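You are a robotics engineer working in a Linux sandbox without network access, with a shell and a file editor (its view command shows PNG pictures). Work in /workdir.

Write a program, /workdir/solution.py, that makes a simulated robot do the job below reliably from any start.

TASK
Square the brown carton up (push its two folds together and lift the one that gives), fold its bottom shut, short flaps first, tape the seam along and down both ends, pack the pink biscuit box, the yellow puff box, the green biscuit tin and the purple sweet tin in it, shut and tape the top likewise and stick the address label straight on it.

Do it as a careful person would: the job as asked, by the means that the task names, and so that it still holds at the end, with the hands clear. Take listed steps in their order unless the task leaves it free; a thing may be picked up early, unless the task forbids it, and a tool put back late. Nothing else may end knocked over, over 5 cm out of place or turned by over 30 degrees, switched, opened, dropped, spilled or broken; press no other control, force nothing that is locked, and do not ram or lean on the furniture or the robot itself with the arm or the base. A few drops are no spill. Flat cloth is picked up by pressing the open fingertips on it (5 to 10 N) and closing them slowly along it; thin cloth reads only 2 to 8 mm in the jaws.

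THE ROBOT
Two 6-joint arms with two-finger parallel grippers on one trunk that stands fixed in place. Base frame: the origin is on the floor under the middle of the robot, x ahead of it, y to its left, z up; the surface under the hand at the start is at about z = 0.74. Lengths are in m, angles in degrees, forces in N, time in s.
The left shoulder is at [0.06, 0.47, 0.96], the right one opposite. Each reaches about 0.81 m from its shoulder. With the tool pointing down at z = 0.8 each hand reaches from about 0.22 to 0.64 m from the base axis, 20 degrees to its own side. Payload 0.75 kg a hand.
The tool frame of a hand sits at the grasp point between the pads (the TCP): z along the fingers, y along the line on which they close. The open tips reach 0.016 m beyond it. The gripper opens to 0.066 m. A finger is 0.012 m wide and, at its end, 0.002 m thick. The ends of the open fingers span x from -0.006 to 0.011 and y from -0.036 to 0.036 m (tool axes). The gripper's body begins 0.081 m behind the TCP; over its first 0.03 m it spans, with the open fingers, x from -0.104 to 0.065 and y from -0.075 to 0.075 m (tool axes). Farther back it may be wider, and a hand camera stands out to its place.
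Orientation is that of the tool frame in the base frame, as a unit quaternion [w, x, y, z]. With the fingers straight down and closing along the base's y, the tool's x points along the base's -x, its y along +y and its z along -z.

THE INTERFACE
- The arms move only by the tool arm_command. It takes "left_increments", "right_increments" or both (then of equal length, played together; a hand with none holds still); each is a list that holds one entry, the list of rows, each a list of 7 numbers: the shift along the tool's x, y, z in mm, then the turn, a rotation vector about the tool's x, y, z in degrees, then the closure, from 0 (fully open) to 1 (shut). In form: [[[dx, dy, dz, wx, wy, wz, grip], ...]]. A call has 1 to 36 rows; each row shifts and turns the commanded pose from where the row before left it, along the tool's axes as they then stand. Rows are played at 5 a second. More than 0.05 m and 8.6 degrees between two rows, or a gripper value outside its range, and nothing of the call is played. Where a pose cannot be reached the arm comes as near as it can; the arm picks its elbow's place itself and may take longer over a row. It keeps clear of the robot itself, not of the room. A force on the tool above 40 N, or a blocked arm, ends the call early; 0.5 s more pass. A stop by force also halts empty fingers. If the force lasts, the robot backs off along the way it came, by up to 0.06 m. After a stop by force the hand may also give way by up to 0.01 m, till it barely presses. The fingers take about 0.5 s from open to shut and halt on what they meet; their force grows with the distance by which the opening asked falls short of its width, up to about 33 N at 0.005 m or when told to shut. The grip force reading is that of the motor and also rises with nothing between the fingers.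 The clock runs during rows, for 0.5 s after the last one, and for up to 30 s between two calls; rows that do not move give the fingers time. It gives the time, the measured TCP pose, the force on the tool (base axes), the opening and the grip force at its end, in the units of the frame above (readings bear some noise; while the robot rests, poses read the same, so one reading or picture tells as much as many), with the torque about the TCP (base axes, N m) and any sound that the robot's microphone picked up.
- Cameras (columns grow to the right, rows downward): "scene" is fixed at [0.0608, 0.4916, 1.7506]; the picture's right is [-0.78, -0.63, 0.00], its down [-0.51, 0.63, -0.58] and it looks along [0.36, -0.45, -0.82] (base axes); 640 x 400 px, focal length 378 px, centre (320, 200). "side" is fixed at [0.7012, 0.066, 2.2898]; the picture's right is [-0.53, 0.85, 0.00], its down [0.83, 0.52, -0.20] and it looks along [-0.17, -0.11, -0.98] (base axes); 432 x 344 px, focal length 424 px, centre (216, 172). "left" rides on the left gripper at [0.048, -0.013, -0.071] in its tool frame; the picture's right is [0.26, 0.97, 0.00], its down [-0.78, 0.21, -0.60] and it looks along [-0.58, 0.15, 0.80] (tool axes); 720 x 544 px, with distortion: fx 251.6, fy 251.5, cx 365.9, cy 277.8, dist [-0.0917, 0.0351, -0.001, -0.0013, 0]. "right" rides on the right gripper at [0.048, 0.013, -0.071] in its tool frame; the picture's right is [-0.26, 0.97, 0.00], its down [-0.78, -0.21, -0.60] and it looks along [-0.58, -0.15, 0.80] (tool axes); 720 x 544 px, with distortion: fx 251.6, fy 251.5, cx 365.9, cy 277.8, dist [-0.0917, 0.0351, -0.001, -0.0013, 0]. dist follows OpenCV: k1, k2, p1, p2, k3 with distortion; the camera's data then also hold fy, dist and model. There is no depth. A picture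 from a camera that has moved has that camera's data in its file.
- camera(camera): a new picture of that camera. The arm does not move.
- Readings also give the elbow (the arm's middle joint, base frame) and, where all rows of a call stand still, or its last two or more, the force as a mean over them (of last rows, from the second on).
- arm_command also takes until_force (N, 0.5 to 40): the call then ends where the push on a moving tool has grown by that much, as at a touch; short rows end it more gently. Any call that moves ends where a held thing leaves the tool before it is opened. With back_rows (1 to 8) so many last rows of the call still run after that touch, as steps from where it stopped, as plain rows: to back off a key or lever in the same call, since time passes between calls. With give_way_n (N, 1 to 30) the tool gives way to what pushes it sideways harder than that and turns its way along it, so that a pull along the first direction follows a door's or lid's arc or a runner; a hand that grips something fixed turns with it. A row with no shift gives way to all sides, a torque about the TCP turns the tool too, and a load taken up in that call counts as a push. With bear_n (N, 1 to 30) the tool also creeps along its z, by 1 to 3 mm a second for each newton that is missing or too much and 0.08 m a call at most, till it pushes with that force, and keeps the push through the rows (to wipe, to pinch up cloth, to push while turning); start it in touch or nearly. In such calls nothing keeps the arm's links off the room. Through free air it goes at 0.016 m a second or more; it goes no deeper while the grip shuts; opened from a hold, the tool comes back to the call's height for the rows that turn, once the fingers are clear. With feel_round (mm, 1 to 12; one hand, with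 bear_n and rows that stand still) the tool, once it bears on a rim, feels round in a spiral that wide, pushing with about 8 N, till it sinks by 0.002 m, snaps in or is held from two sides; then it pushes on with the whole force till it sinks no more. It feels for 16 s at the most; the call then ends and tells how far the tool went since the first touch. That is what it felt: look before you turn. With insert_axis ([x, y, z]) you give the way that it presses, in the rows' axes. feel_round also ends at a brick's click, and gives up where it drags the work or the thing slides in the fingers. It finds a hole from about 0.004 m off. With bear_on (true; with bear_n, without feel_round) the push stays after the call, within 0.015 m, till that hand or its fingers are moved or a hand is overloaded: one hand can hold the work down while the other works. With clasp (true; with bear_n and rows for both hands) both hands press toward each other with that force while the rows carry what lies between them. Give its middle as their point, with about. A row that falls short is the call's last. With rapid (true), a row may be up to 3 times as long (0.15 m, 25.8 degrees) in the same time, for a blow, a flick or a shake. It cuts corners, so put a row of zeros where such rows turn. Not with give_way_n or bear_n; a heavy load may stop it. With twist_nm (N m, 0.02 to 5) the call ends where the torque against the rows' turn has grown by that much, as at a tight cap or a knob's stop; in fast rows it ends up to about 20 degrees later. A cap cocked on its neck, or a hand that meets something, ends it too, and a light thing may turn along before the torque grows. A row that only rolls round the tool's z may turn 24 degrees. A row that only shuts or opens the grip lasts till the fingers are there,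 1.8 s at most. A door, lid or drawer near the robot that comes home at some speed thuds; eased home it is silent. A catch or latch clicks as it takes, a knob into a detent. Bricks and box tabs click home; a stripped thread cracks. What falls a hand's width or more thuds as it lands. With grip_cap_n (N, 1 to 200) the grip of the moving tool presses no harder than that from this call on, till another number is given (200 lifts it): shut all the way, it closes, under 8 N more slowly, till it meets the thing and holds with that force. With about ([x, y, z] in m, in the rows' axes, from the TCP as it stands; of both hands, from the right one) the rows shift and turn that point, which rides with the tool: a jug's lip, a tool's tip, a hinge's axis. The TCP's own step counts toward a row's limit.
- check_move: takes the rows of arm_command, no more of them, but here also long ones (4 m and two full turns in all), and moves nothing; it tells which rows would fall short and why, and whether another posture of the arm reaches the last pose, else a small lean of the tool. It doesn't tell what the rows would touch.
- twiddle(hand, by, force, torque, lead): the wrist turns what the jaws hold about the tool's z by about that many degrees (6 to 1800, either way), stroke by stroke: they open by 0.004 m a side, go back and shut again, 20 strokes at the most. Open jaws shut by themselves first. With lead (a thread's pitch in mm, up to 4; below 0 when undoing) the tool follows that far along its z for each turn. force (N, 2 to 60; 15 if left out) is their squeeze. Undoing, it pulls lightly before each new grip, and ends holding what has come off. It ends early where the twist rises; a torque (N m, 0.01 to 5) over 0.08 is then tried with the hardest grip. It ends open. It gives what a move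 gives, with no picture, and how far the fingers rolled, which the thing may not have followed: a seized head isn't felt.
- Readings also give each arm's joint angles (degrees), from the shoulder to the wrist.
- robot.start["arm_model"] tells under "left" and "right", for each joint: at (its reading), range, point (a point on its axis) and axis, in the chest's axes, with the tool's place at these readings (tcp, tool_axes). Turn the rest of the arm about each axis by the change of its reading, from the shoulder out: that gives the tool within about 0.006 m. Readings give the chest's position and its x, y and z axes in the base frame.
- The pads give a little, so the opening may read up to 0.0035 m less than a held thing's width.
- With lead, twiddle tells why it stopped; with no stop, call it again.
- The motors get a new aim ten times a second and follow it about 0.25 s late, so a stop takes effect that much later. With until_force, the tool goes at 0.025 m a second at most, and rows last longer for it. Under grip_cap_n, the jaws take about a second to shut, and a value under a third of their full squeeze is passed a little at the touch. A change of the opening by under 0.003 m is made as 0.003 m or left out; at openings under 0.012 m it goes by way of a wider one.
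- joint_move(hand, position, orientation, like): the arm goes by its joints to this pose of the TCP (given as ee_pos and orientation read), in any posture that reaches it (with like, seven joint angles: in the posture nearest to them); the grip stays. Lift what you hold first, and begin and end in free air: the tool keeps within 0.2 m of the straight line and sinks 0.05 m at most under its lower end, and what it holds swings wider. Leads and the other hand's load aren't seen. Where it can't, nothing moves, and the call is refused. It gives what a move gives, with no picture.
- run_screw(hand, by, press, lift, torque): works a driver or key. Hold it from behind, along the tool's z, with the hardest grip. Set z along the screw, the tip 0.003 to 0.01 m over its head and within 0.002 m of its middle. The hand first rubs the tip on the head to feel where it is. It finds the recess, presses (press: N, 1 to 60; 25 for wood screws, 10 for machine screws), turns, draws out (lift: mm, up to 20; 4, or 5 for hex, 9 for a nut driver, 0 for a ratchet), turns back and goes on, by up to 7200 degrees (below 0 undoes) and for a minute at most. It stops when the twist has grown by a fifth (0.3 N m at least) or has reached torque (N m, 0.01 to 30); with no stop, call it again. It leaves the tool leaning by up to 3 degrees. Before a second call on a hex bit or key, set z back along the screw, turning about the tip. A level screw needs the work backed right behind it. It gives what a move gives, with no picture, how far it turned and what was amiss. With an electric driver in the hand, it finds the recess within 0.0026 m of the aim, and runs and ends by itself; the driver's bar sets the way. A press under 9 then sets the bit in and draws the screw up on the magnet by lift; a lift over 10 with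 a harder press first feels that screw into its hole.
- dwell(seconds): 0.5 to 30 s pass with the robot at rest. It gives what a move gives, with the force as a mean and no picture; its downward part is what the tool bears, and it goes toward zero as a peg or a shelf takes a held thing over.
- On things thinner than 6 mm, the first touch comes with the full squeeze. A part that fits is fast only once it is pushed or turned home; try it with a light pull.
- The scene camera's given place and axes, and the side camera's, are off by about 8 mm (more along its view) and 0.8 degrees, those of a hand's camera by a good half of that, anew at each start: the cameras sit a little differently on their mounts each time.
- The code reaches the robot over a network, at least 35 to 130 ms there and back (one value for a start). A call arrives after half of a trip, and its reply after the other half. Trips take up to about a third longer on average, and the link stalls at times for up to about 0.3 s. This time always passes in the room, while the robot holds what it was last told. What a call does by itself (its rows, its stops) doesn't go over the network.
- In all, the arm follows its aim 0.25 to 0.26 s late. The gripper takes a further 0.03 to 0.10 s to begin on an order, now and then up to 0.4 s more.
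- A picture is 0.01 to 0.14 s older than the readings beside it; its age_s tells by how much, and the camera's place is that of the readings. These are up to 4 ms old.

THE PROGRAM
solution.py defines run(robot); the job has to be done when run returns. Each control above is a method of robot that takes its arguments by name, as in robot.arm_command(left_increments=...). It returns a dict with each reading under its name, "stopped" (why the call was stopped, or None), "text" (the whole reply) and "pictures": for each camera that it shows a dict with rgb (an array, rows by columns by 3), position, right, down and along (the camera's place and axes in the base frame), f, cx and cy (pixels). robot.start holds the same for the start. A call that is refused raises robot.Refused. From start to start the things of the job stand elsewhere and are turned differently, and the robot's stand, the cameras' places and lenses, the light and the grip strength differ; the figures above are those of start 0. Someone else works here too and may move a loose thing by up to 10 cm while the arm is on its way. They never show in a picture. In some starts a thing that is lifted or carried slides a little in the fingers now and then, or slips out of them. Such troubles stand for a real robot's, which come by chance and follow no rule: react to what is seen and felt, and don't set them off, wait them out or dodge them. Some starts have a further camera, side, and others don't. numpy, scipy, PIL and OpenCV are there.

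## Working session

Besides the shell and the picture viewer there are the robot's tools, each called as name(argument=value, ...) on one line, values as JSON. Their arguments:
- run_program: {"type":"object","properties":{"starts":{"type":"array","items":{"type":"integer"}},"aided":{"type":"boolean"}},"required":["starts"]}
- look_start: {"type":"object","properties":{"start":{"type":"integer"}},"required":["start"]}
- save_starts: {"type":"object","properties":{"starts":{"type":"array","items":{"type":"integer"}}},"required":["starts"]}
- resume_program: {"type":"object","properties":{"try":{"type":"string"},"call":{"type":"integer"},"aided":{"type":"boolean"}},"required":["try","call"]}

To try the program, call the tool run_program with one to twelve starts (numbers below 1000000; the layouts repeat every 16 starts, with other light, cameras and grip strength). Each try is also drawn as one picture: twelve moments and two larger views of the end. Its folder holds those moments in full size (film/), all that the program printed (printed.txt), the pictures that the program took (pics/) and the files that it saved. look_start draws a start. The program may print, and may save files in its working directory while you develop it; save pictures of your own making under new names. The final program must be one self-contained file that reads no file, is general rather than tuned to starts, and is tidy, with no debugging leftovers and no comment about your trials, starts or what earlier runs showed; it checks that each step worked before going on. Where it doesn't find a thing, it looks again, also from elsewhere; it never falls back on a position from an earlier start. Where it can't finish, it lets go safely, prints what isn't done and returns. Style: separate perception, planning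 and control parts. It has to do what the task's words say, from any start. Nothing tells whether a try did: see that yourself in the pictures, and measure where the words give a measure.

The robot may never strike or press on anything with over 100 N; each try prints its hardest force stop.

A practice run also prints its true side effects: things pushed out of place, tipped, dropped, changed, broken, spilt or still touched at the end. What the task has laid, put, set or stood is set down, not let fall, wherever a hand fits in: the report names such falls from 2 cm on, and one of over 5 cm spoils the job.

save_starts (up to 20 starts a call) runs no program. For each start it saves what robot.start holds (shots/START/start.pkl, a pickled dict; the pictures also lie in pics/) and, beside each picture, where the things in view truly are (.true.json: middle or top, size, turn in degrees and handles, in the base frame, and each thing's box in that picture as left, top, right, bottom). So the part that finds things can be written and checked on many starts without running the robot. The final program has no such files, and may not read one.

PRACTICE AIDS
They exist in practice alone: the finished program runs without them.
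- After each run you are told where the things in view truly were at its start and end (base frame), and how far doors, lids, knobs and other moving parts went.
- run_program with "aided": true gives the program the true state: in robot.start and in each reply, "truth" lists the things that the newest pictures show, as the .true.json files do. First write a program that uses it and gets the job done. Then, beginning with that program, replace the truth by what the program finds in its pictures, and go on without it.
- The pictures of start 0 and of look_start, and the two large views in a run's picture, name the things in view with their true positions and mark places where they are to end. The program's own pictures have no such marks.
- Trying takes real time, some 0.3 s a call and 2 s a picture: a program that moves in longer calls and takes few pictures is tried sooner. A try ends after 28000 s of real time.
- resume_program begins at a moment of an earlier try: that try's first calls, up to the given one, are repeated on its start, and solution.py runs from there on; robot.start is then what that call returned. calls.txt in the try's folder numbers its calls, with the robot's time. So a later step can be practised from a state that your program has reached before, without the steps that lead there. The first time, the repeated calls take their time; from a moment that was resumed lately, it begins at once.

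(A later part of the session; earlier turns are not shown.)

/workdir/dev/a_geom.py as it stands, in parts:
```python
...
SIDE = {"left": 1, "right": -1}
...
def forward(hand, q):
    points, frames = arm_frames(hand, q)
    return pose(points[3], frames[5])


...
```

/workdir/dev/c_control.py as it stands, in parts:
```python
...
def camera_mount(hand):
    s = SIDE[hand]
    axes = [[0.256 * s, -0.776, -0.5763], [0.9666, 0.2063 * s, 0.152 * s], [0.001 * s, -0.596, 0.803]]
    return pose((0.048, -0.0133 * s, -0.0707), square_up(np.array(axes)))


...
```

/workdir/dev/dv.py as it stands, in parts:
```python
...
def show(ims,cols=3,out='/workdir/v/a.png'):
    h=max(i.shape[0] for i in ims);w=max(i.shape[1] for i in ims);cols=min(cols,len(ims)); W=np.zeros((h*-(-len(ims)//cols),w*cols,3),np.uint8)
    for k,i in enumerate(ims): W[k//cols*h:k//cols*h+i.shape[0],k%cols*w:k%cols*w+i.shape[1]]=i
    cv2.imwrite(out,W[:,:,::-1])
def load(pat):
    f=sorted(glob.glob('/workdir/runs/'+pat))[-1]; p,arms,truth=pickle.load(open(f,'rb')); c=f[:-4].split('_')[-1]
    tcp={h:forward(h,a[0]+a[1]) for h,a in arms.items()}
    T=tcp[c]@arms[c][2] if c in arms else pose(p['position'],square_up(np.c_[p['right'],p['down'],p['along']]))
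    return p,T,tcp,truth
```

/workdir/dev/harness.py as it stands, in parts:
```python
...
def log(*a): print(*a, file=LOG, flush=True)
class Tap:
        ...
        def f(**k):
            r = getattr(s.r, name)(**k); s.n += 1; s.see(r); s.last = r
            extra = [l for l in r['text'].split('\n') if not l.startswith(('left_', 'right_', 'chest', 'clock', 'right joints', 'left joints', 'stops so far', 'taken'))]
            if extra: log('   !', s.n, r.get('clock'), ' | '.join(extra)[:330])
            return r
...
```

run_program(starts=[0,4,5,7,9,11], aided=true)

```text
start 0: the program ran to its end; ended at 178 s after 132 calls; force stops 0; side effects: none; picture: runs/076_start0/film.png
truly, at the start (base frame, m): brown carton middle [0.378, -0.036, 0.742], turned -94.0 degrees; pink biscuit box middle [0.341, 0.322, 0.766], turned -27.0 degrees; brown carton inside top [0.336, -0.033, 0.818], turned -94.0 degrees; yellow puff box middle [0.384, 0.407, 0.766], turned -27.0 degrees; green biscuit tin middle [0.437, 0.273, 0.766], turned -27.0 degrees; purple sweet tin middle [0.481, 0.359, 0.766], turned -27.0 degrees; address label middle [0.613, -0.431, 0.815], turned -90.0 degrees; brown carton left bottom flap middle [0.299, 0.005, 0.748], turned to 0.0 degrees (shut 90.0, open 0.0); brown carton front bottom flap middle [0.292, -0.029, 0.742], turned to 0.0 degrees (shut 90.0, open 0.0); brown carton left wall middle [0.381, -0.001, 0.748], turned to 2.0 degrees (shut 90.0, open 0.0); brown carton back bottom flap middle [0.281, -0.179, 0.751], turned to 0.0 degrees (shut 90.0, open 0.0); brown carton back wall middle [0.367, -0.185, 0.751], turned to 178.0 degrees (shut 90.0, open 0.0); order board middle [0.403, 0.344, 0.744],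 turned -27.0 degrees; brown carton left top flap middle [0.463, -0.007, 0.748], turned to 0.0 degrees (shut 90.0, open 0.0); brown carton front top flap middle [0.464, -0.042, 0.742], turned to 0.0 degrees (shut 90.0, open 0.0); brown carton back top flap middle [0.453, -0.192, 0.751], turned to 0.0 degrees (shut 90.0, open 0.0)
truly, at the end (base frame, m): brown carton middle [0.378, -0.036, 0.742], turned -94.0 degrees; pink biscuit box middle [0.341, 0.322, 0.766], turned -27.0 degrees; brown carton inside top [0.336, -0.033, 0.818], turned -94.0 degrees; yellow puff box middle [0.384, 0.407, 0.766], turned -27.0 degrees; green biscuit tin middle [0.437, 0.273, 0.766], turned -27.0 degrees; purple sweet tin middle [0.481, 0.359, 0.766], turned -27.0 degrees; address label middle [0.613, -0.431, 0.815], turned -90.0 degrees; blue tape gun middle [0.41, -0.42, 0.769], turned 10.0 degrees; order board middle [0.403, 0.344, 0.744], turned -27.0 degrees; brown carton right wall middle [0.364, -0.221, 0.744], turned to 2.0 degrees (shut 90.0, open 0.0); brown carton right top flap middle [0.446, -0.227, 0.744], turned to -0.0 degrees (shut 90.0, open 0.0); brown carton back wall middle [0.367, -0.185, 0.751], turned to 178.0 degrees (shut 90.0, open 0.0); brown carton back top flap middle [0.453, -0.192, 0.751], turned to 0.0 degrees (shut 90.0, open 0.0); brown carton right bottom flap middle [0.282, -0.214, 0.744], turned to -0.0 degrees (shut 90.0, open 0.0); brown carton back bottom flap middle [0.281, -0.179, 0.751], turned to 0.0 degrees (shut 90.0, open 0.0); label feeder middle [0.639, -0.431, 0.777], turned -90.0 degrees
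truly, parts that move: brown carton left bottom flap turns from 90 (shut) to 0 (open) degrees: 0 at the start, 0 to 0 on the way, 0 at the end; brown carton front bottom flap turns from 90 (shut) to 0 (open) degrees: 0 at the start, 0 to 0 on the way, 0 at the end; brown carton left wall turns from 90 (shut) to 0 (open) degrees: 2 at the start, 2 to 2 on the way, 2 at the end; brown carton back bottom flap turns from 90 (shut) to 0 (open) degrees: 0 at the start, 0 to 0 on the way, 0 at the end; brown carton back wall turns from 90 (shut) to 0 (open) degrees: 178 at the start, 178 to 178 on the way, 178 at the end; brown carton left top flap turns from 90 (shut) to 0 (open) degrees: 0 at the start, 0 to 0 on the way, 0 at the end; brown carton front top flap turns from 90 (shut) to 0 (open) degrees: 0 at the start, 0 to 0 on the way, 0 at the end; brown carton back top flap turns from 90 (shut) to 0 (open) degrees: 0 at the start, 0 to 0 on the way, 0 at the end

start 4: the program ran to its end; ended at 177 s after 132 calls; force stops 0; side effects: none; picture: runs/076_start4/film.png
truly, at the start (base frame, m): brown carton middle [0.497, 0.041, 0.742], turned -128.0 degrees; pink biscuit box middle [0.5, 0.385, 0.766], turned 125.0 degrees; brown carton inside top [0.463, 0.067, 0.818], turned -128.0 degrees; yellow puff box middle [0.422, 0.329, 0.766], turned 125.0 degrees; green biscuit tin middle [0.438, 0.473, 0.766], turned 125.0 degrees; purple sweet tin middle [0.359, 0.417, 0.766], turned 125.0 degrees; address label middle [0.663, -0.33, 0.815], turned -89.0 degrees; brown carton back bottom flap middle [0.337, -0.025, 0.751], turned to 0.0 degrees (shut 90.0, open 0.0); brown carton right bottom flap middle [0.318, -0.055, 0.744], turned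 to -0.0 degrees (shut 90.0, open 0.0); brown carton back wall middle [0.405, -0.078, 0.751], turned to 178.0 degrees (shut 90.0, open 0.0); brown carton right wall middle [0.383, -0.105, 0.744], turned to 2.0 degrees (shut 90.0, open 0.0); brown carton front bottom flap middle [0.428, 0.094, 0.742], turned to 0.0 degrees (shut 90.0, open 0.0); brown carton left bottom flap middle [0.453, 0.119, 0.748], turned to 0.0 degrees (shut 90.0, open 0.0); order board middle [0.435, 0.394, 0.744], turned 125.0 degrees; brown carton back top flap middle [0.473, -0.13, 0.751], turned to 0.0 degrees (shut 90.0, open 0.0); brown carton right top flap middle [0.448, -0.156, 0.744], turned to -0.0 degrees (shut 90.0, open 0.0)
truly, at the end (base frame, m): brown carton middle [0.497, 0.041, 0.742], turned -128.0 degrees; pink biscuit box middle [0.5, 0.385, 0.766], turned 125.0 degrees; brown carton inside top [0.463, 0.067, 0.818], turned -128.0 degrees; yellow puff box middle [0.422, 0.329, 0.766], turned 125.0 degrees; green biscuit tin middle [0.438, 0.473, 0.766], turned 125.0 degrees; purple sweet tin middle [0.359, 0.417, 0.766], turned 125.0 degrees; address label middle [0.663, -0.33, 0.815], turned -89.0 degrees; blue tape gun middle [0.46, -0.42, 0.769], turned 10.0 degrees; order board middle [0.435, 0.394, 0.744], turned 125.0 degrees; brown carton right top flap middle [0.448, -0.156, 0.744], turned to -0.0 degrees (shut 90.0, open 0.0); brown carton back top flap middle [0.473, -0.13, 0.751], turned to 0.0 degrees (shut 90.0, open 0.0); brown carton left bottom flap middle [0.453, 0.119, 0.748], turned to 0.0 degrees (shut 90.0, open 0.0); brown carton right wall middle [0.383, -0.105, 0.744], turned to 2.0 degrees (shut 90.0, open 0.0); brown carton front bottom flap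 middle [0.428, 0.094, 0.742], turned to 0.0 degrees (shut 90.0, open 0.0); brown carton back wall middle [0.405, -0.078, 0.751], turned to 178.0 degrees (shut 90.0, open 0.0); label feeder middle [0.689, -0.329, 0.777], turned -89.0 degrees
truly, parts that move: brown carton back bottom flap turns from 90 (shut) to 0 (open) degrees: 0 at the start, 0 to 0 on the way, 0 at the end; brown carton right bottom flap turns from 90 (shut) to 0 (open) degrees: -0 at the start, -0 to -0 on the way, -0 at the end; brown carton back wall turns from 90 (shut) to 0 (open) degrees: 178 at the start, 178 to 178 on the way, 178 at the end; brown carton right wall turns from 90 (shut) to 0 (open) degrees: 2 at the start, 2 to 2 on the way, 2 at the end; brown carton front bottom flap turns from 90 (shut) to 0 (open) degrees: 0 at the start, 0 to 0 on the way, 0 at the end; brown carton left bottom flap turns from 90 (shut) to 0 (open) degrees: 0 at the start, 0 to 0 on the way, 0 at the end; brown carton back top flap turns from 90 (shut) to 0 (open) degrees: 0 at the start, 0 to 0 on the way, 0 at the end; brown carton right top flap turns from 90 (shut) to 0 (open) degrees: -0 at the start, -0 to -0 on the way, -0 at the end

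start 5: the program ran to its end; ended at 177 s after 132 calls; force stops 0; side effects: none; picture: runs/076_start5/film.png
truly, at the start (base frame, m): brown carton middle [0.361, 0.01, 0.742], turned -92.0 degrees; pink biscuit box middle [0.347, 0.359, 0.766], turned -81.0 degrees; brown carton inside top [0.319, 0.011, 0.818], turned -92.0 degrees; yellow puff box middle [0.442, 0.374, 0.766], turned -81.0 degrees; green biscuit tin middle [0.364, 0.252, 0.766], turned -81.0 degrees; purple sweet tin middle [0.459, 0.267, 0.766], turned -81.0 degrees; address label middle [0.57, -0.331, 0.815], turned -89.0 degrees; order board middle [0.402, 0.322, 0.744], turned -81.0 degrees; brown carton back wall middle [0.355, -0.14, 0.751], turned to 178.0 degrees (shut 90.0, open 0.0); brown carton left wall middle [0.362, 0.045, 0.748], turned to 2.0 degrees (shut 90.0, open 0.0); brown carton back bottom flap middle [0.269, -0.137, 0.751], turned to 0.0 degrees (shut 90.0, open 0.0); brown carton front bottom flap middle [0.274, 0.013, 0.742], turned to 0.0 degrees (shut 90.0, open 0.0); brown carton left bottom flap middle [0.28, 0.048, 0.748], turned to 0.0 degrees (shut 90.0, open 0.0); brown carton back top flap middle [0.442, -0.143, 0.751], turned to 0.0 degrees (shut 90.0, open 0.0); brown carton front top flap middle [0.447, 0.007, 0.742], turned to 0.0 degrees (shut 90.0, open 0.0); brown carton left top flap middle [0.444, 0.042, 0.748], turned to 0.0 degrees (shut 90.0, open 0.0)
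truly, at the end (base frame, m): brown carton middle [0.361, 0.01, 0.742], turned -92.0 degrees; pink biscuit box middle [0.347, 0.359, 0.766], turned -81.0 degrees; brown carton inside top [0.319, 0.011, 0.818], turned -92.0 degrees; yellow puff box middle [0.442, 0.374, 0.766], turned -81.0 degrees; green biscuit tin middle [0.364, 0.252, 0.766], turned -81.0 degrees; purple sweet tin middle [0.459, 0.267, 0.766], turned -81.0 degrees; address label middle [0.57, -0.331, 0.815], turned -89.0 degrees; blue tape gun middle [0.358, -0.352, 0.769], turned 10.0 degrees; order board middle [0.402, 0.322, 0.744], turned -81.0 degrees; label feeder middle [0.596, -0.331, 0.777], turned -89.0 degrees; brown carton right top flap middle [0.436, -0.178, 0.744], turned to -0.0 degrees (shut 90.0, open 0.0); brown carton right wall middle [0.354, -0.175, 0.744], turned to 2.0 degrees (shut 90.0, open 0.0); brown carton back top flap middle [0.442, -0.143, 0.751], turned to 0.0 degrees (shut 90.0, open 0.0); brown carton back wall middle [0.355, -0.14, 0.751], turned to 178.0 degrees (shut 90.0, open 0.0); brown carton right bottom flap middle [0.272, -0.172, 0.744], turned to -0.0 degrees (shut 90.0, open 0.0); brown carton back bottom flap middle [0.269, -0.137, 0.751], turned to 0.0 degrees (shut 90.0, open 0.0)
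truly, parts that move: brown carton back wall turns from 90 (shut) to 0 (open) degrees: 178 at the start, 178 to 178 on the way, 178 at the end; brown carton left wall turns from 90 (shut) to 0 (open) degrees: 2 at the start, 2 to 2 on the way, 2 at the end; brown carton back bottom flap turns from 90 (shut) to 0 (open) degrees: 0 at the start, 0 to 0 on the way, 0 at the end; brown carton front bottom flap turns from 90 (shut) to 0 (open) degrees: 0 at the start, 0 to 0 on the way, 0 at the end; brown carton left bottom flap turns from 90 (shut) to 0 (open) degrees: 0 at the start, 0 to 0 on the way, 0 at the end; brown carton back top flap turns from 90 (shut) to 0 (open) degrees: 0 at the start, 0 to 0 on the way, 0 at the end; brown carton front top flap turns from 90 (shut) to 0 (open) degrees: 0 at the start, 0 to 0 on the way, 0 at the end; brown carton left top flap turns from 90 (shut) to 0 (open) degrees: 0 at the start, 0 to 0 on the way, 0 at the end

start 7: the program ran to its end; ended at 176 s after 132 calls; force stops 0; side effects: none; picture: runs/076_start7/film.png
truly, at the start (base frame, m): brown carton middle [0.311, 0.059, 0.742], turned -63.0 degrees; pink biscuit box middle [0.457, 0.376, 0.766], turned 152.0 degrees; brown carton inside top [0.274, 0.04, 0.818], turned -63.0 degrees; yellow puff box middle [0.412, 0.291, 0.766], turned 152.0 degrees; green biscuit tin middle [0.361, 0.426, 0.766], turned 152.0 degrees; purple sweet tin middle [0.316, 0.341, 0.766], turned 152.0 degrees; address label middle [0.568, -0.416, 0.815], turned -97.0 degrees; brown carton front bottom flap middle [0.235, 0.019, 0.742], turned to 0.0 degrees (shut 90.0, open 0.0); brown carton left bottom flap middle [0.222, 0.052, 0.748], turned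 to 0.0 degrees (shut 90.0, open 0.0); brown carton left wall middle [0.295, 0.09, 0.748], turned to 2.0 degrees (shut 90.0, open 0.0); brown carton back wall middle [0.38, -0.074, 0.751], turned to 178.0 degrees (shut 90.0, open 0.0); brown carton back bottom flap middle [0.304, -0.114, 0.751], turned to 0.0 degrees (shut 90.0, open 0.0); brown carton left top flap middle [0.368, 0.128, 0.748], turned to 0.0 degrees (shut 90.0, open 0.0); brown carton front top flap middle [0.388, 0.099, 0.742], turned to 0.0 degrees (shut 90.0, open 0.0); order board middle [0.394, 0.354, 0.744], turned 152.0 degrees; brown carton back top flap middle [0.457, -0.034, 0.751], turned to 0.0 degrees (shut 90.0, open 0.0)
truly, at the end (base frame, m): brown carton middle [0.311, 0.059, 0.742], turned -63.0 degrees; pink biscuit box middle [0.457, 0.376, 0.766], turned 152.0 degrees; brown carton inside top [0.274, 0.04, 0.818], turned -63.0 degrees; yellow puff box middle [0.412, 0.291, 0.766], turned 152.0 degrees; green biscuit tin middle [0.361, 0.426, 0.766], turned 152.0 degrees; purple sweet tin middle [0.316, 0.341, 0.766], turned 152.0 degrees; address label middle [0.568, -0.416, 0.815], turned -97.0 degrees; blue tape gun middle [0.361, -0.394, 0.769], turned 8.0 degrees; order board middle [0.394, 0.354, 0.744], turned 152.0 degrees; label feeder middle [0.594, -0.419, 0.777], turned -97.0 degrees; brown carton left top flap middle [0.368, 0.128, 0.748], turned to 0.0 degrees (shut 90.0, open 0.0); brown carton right bottom flap middle [0.323, -0.143, 0.744], turned to -0.0 degrees (shut 90.0, open 0.0); brown carton right wall middle [0.397, -0.105, 0.744], turned to 2.0 degrees (shut 90.0, open 0.0); brown carton back bottom flap middle [0.304, -0.114, 0.751], turned to 0.0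 degrees (shut 90.0, open 0.0); brown carton front top flap middle [0.388, 0.099, 0.742], turned to 0.0 degrees (shut 90.0, open 0.0); brown carton back wall middle [0.38, -0.074, 0.751], turned to 178.0 degrees (shut 90.0, open 0.0)
truly, parts that move: brown carton front bottom flap turns from 90 (shut) to 0 (open) degrees: 0 at the start, 0 to 0 on the way, 0 at the end; brown carton left bottom flap turns from 90 (shut) to 0 (open) degrees: 0 at the start, 0 to 0 on the way, 0 at the end; brown carton left wall turns from 90 (shut) to 0 (open) degrees: 2 at the start, 2 to 2 on the way, 2 at the end; brown carton back wall turns from 90 (shut) to 0 (open) degrees: 178 at the start, 178 to 178 on the way, 178 at the end; brown carton back bottom flap turns from 90 (shut) to 0 (open) degrees: 0 at the start, 0 to 0 on the way, 0 at the end; brown carton left top flap turns from 90 (shut) to 0 (open) degrees: 0 at the start, 0 to 0 on the way, 0 at the end; brown carton front top flap turns from 90 (shut) to 0 (open) degrees: 0 at the start, 0 to 0 on the way, 0 at the end; brown carton back top flap turns from 90 (shut) to 0 (open) degrees: 0 at the start, 0 to 0 on the way, 0 at the end

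start 9: the program ran to its end; ended at 173 s after 132 calls; force stops 0; side effects: none; picture: runs/076_start9/film.png
truly, at the start (base frame, m): brown carton middle [0.401, 0.11, 0.742], turned -117.0 degrees; pink biscuit box middle [0.434, 0.437, 0.766], turned 173.0 degrees; brown carton inside top [0.363, 0.129, 0.818], turned -117.0 degrees; yellow puff box middle [0.423, 0.342, 0.766], turned 173.0 degrees; green biscuit tin middle [0.327, 0.449, 0.766], turned 173.0 degrees; purple sweet tin middle [0.316, 0.354, 0.766], turned 173.0 degrees; address label middle [0.565, -0.326, 0.815], turned -85.0 degrees; brown carton back bottom flap middle [0.256, 0.015, 0.751], turned to 0.0 degrees (shut 90.0, open 0.0); brown carton back wall middle [0.333, -0.024, 0.751], turned to 178.0 degrees (shut 90.0, open 0.0); brown carton back top flap middle [0.41, -0.063, 0.751], turned to 0.0 degrees (shut 90.0, open 0.0); brown carton front bottom flap middle [0.324, 0.149, 0.742], turned to 0.0 degrees (shut 90.0, open 0.0); order board middle [0.384, 0.394, 0.744], turned 173.0 degrees; brown carton left bottom flap middle [0.343, 0.178, 0.748], turned to 0.0 degrees (shut 90.0, open 0.0); brown carton left wall middle [0.417, 0.141, 0.748], turned to 2.0 degrees (shut 90.0, open 0.0); brown carton front top flap middle [0.478, 0.071, 0.742], turned to 0.0 degrees (shut 90.0, open 0.0); brown carton left top flap middle [0.49, 0.104, 0.748], turned to 0.0 degrees (shut 90.0, open 0.0)
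truly, at the end (base frame, m): brown carton middle [0.401, 0.11, 0.742], turned -117.0 degrees; pink biscuit box middle [0.434, 0.437, 0.766], turned 173.0 degrees; brown carton inside top [0.363, 0.129, 0.818], turned -117.0 degrees; yellow puff box middle [0.423, 0.342, 0.766], turned 173.0 degrees; green biscuit tin middle [0.327, 0.449, 0.766], turned 173.0 degrees; purple sweet tin middle [0.316, 0.354, 0.766], turned 173.0 degrees; address label middle [0.565, -0.326, 0.815], turned -85.0 degrees; blue tape gun middle [0.36, -0.37, 0.769], turned 10.0 degrees; order board middle [0.384, 0.394, 0.744], turned 173.0 degrees; label feeder middle [0.591, -0.323, 0.777], turned -85.0 degrees; brown carton left bottom flap middle [0.343, 0.178, 0.748], turned to 0.0 degrees (shut 90.0, open 0.0); brown carton left wall middle [0.417, 0.141, 0.748], turned to 2.0 degrees (shut 90.0, open 0.0); brown carton front bottom flap middle [0.324, 0.149, 0.742], turned to 0.0 degrees (shut 90.0, open 0.0); brown carton right top flap middle [0.391, -0.092, 0.744], turned to -0.0 degrees (shut 90.0, open 0.0); brown carton left top flap middle [0.49, 0.104, 0.748], turned to 0.0 degrees (shut 90.0, open 0.0); brown carton back top flap middle [0.41, -0.063, 0.751], turned to 0.0 degrees (shut 90.0, open 0.0)
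truly, parts that move: brown carton back bottom flap turns from 90 (shut) to 0 (open) degrees: 0 at the start, 0 to 0 on the way, 0 at the end; brown carton back wall turns from 90 (shut) to 0 (open) degrees: 178 at the start, 178 to 178 on the way, 178 at the end; brown carton back top flap turns from 90 (shut) to 0 (open) degrees: 0 at the start, 0 to 0 on the way, 0 at the end; brown carton front bottom flap turns from 90 (shut) to 0 (open) degrees: 0 at the start, 0 to 0 on the way, 0 at the end; brown carton left bottom flap turns from 90 (shut) to 0 (open) degrees: 0 at the start, 0 to 0 on the way, 0 at the end; brown carton left wall turns from 90 (shut) to 0 (open) degrees: 2 at the start, 2 to 2 on the way, 2 at the end; brown carton front top flap turns from 90 (shut) to 0 (open) degrees: 0 at the start, 0 to 0 on the way, 0 at the end; brown carton left top flap turns from 90 (shut) to 0 (open) degrees: 0 at the start, 0 to 0 on the way, 0 at the end

start 11: the program ran to its end; ended at 187 s after 132 calls; force stops 0; side effects: none; picture: runs/076_start11/film.png
truly, at the start (base frame, m): brown carton middle [0.397, -0.093, 0.742], turned -82.0 degrees; pink biscuit box middle [0.44, 0.286, 0.766], turned 80.0 degrees; brown carton inside top [0.355, -0.098, 0.818], turned -82.0 degrees; yellow puff box middle [0.346, 0.304, 0.766], turned 80.0 degrees; green biscuit tin middle [0.46, 0.392, 0.766], turned 80.0 degrees; purple sweet tin middle [0.365, 0.41, 0.766], turned 80.0 degrees; address label middle [0.575, -0.398, 0.815], turned -90.0 degrees; brown carton left wall middle [0.392, -0.058, 0.748], turned to 2.0 degrees (shut 90.0, open 0.0); brown carton left bottom flap middle [0.31, -0.069, 0.748], turned to 0.0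 degrees (shut 90.0, open 0.0); brown carton front bottom flap middle [0.311, -0.104, 0.742], turned to 0.0 degrees (shut 90.0, open 0.0); brown carton left top flap middle [0.474, -0.047, 0.748], turned to 0.0 degrees (shut 90.0, open 0.0); brown carton front top flap middle [0.482, -0.081, 0.742], turned to 0.0 degrees (shut 90.0, open 0.0); order board middle [0.401, 0.339, 0.744], turned 80.0 degrees; brown carton back wall middle [0.417, -0.241, 0.751], turned to 178.0 degrees (shut 90.0, open 0.0); brown carton back bottom flap middle [0.332, -0.253, 0.751], turned to 0.0 degrees (shut 90.0, open 0.0); brown carton back top flap middle [0.503, -0.229, 0.751], turned to 0.0 degrees (shut 90.0, open 0.0)
truly, at the end (base frame, m): pink biscuit box middle [0.44, 0.286, 0.766], turned 80.0 degrees; brown carton inside top [0.355, -0.098, 0.818], turned -82.0 degrees; yellow puff box middle [0.346, 0.304, 0.766], turned 80.0 degrees; green biscuit tin middle [0.46, 0.392, 0.766], turned 80.0 degrees; purple sweet tin middle [0.365, 0.41, 0.766], turned 80.0 degrees; address label middle [0.575, -0.398, 0.815], turned -90.0 degrees; blue tape gun middle [0.36, -0.47, 0.769], turned 10.0 degrees; order board middle [0.401, 0.339, 0.744], turned 80.0 degrees; brown carton back wall middle [0.417, -0.241, 0.751], turned to 178.0 degrees (shut 90.0, open 0.0); brown carton back bottom flap middle [0.332, -0.253, 0.751], turned to 0.0 degrees (shut 90.0, open 0.0); brown carton back top flap middle [0.503, -0.229, 0.751], turned to 0.0 degrees (shut 90.0, open 0.0); label feeder middle [0.601, -0.398, 0.777], turned -90.0 degrees; brown carton front bottom flap middle [0.311, -0.104, 0.742], turned to 0.0 degrees (shut 90.0, open 0.0); brown carton front top flap middle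 [0.482, -0.081, 0.742], turned to 0.0 degrees (shut 90.0, open 0.0); brown carton left wall middle [0.392, -0.058, 0.748], turned to 2.0 degrees (shut 90.0, open 0.0); brown carton left bottom flap middle [0.31, -0.069, 0.748], turned to 0.0 degrees (shut 90.0, open 0.0)
truly, parts that move: brown carton left wall turns from 90 (shut) to 0 (open) degrees: 2 at the start, 2 to 2 on the way, 2 at the end; brown carton left bottom flap turns from 90 (shut) to 0 (open) degrees: 0 at the start, 0 to 0 on the way, 0 at the end; brown carton front bottom flap turns from 90 (shut) to 0 (open) degrees: 0 at the start, 0 to 0 on the way, 0 at the end; brown carton left top flap turns from 90 (shut) to 0 (open) degrees: 0 at the start, 0 to 0 on the way, 0 at the end; brown carton front top flap turns from 90 (shut) to 0 (open) degrees: 0 at the start, 0 to 0 on the way, 0 at the end; brown carton back wall turns from 90 (shut) to 0 (open) degrees: 178 at the start, 178 to 178 on the way, 178 at the end; brown carton back bottom flap turns from 90 (shut) to 0 (open) degrees: 0 at the start, 0 to 0 on the way, 0 at the end; brown carton back top flap turns from 90 (shut) to 0 (open) degrees: 0 at the start, 0 to 0 on the way, 0 at the end
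```

```bash
cd /workdir/runs; ls -d 07[5-9]*; tail -qn 1 07[5-9]_*/log.txt | cut -c1-200; grep -h '!' 07[5-9]_*/log.txt | cut -c1-250 | head
```

```text
076_start0
076_start11
076_start4
076_start5
076_start7
076_start9
done
done
done
done
done
done
```

```bash
cd /workdir/dev; cat > /tmp/col.py <<'EOF'
exec(open('/workdir/dev/dv.py').read())
ims=[]
for s in (0,4,5,7,9,11):
    D=pickle.load(open(f'/workdir/runs/076_start{s}/data.pkl','rb'))
    for h in SIDE:
        out=[]
        for d in D:
            if d['hand']!=h or d['tag']!='cal': continue
            p=d['picture']; T=forward(h,d['read'])@camera_mount(h); f=cv2.GaussianBlur(p['rgb'].astype(np.float32),(0,0),1)+6
            a=np.log(f[...,0]/f[...,1]); b=np.log(f[...,2]/f[...,1]); L=f.mean(2)
            t=(a<-0.1)&(b<0.05)&(L>60); c=(a>0.12)&(b<-0.2)&(L>60)
            dark=f[150:200,150:200].mean()
            out.append([np.median(a[t]),np.median(b[t]),np.median(L[t]),np.median(a[c]),np.median(b[c]),np.median(L[c]),dark])
        out=np.array(out); print(s,h[0],'med',np.median(out,0).round(2),'sd',out.std(0).round(2))
    ims+=[cv2.resize(d['picture']['rgb'],None,fx=0.4,fy=0.4,interpolation=cv2.INTER_AREA) for d in (D[3],D[22],D[36],D[39],D[-2],D[-1])][:6]
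show(ims,6)
EOF
python3 /tmp/col.py
```

```text
0 l med [ -0.26  -0.15 158.93   0.16  -0.33 136.97 156.7 ] sd [ 0.01  0.01 13.79  0.    0.01 12.15 42.04]
0 r med [ -0.27  -0.14 153.54   0.14  -0.31 148.36 146.23] sd [ 0.01  0.01 12.47  0.    0.01 11.85 51.41]
4 l med [ -0.2   -0.22 194.07   0.2   -0.37 184.01 191.85] sd [ 0.01  0.01 12.02  0.    0.01 13.88 48.41]
4 r med [ -0.21  -0.22 193.31   0.18  -0.37 202.98 193.95] sd [ 0.01  0.01 23.9   0.01  0.01  9.54 68.41]
5 l med [ -0.27  -0.14 164.59   0.16  -0.32 144.33 160.99] sd [ 0.01  0.01 12.91  0.    0.01 14.27 37.25]
5 r med [ -0.35  -0.09 159.08   0.26  -1.24  75.   144.82] sd [ 0.01  0.01 15.17  0.07  0.51 20.34 52.44]
7 l med [ -0.19  -0.23 163.2    0.23  -0.43 135.73 159.9 ] sd [ 0.01  0.01 13.76  0.    0.02 10.59 41.27]
7 r med [ -0.17  -0.27 160.11   0.24  -0.43 165.59 154.11] sd [ 0.01  0.02 21.    0.    0.01 10.76 54.11]
9 l med [ -0.15  -0.28 152.92   0.27  -0.49 134.36 163.4 ] sd [ 0.01  0.01 13.94  0.    0.02 14.56 37.44]
9 r med [ -0.22  -0.27 143.71   0.2   -0.44 151.93 134.68] sd [ 0.01  0.01 15.29  0.    0.    7.89 47.05]
11 l med [ -0.26  -0.15 164.91   0.15  -0.3  154.34 163.13] sd [ 0.01  0.   14.39  0.    0.01 10.53 40.25]
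11 r med [ -0.26  -0.14 176.89   0.14  -0.29 169.13 144.91] sd [ 0.01  0.01 15.12  0.    0.01 15.47 49.88]
```

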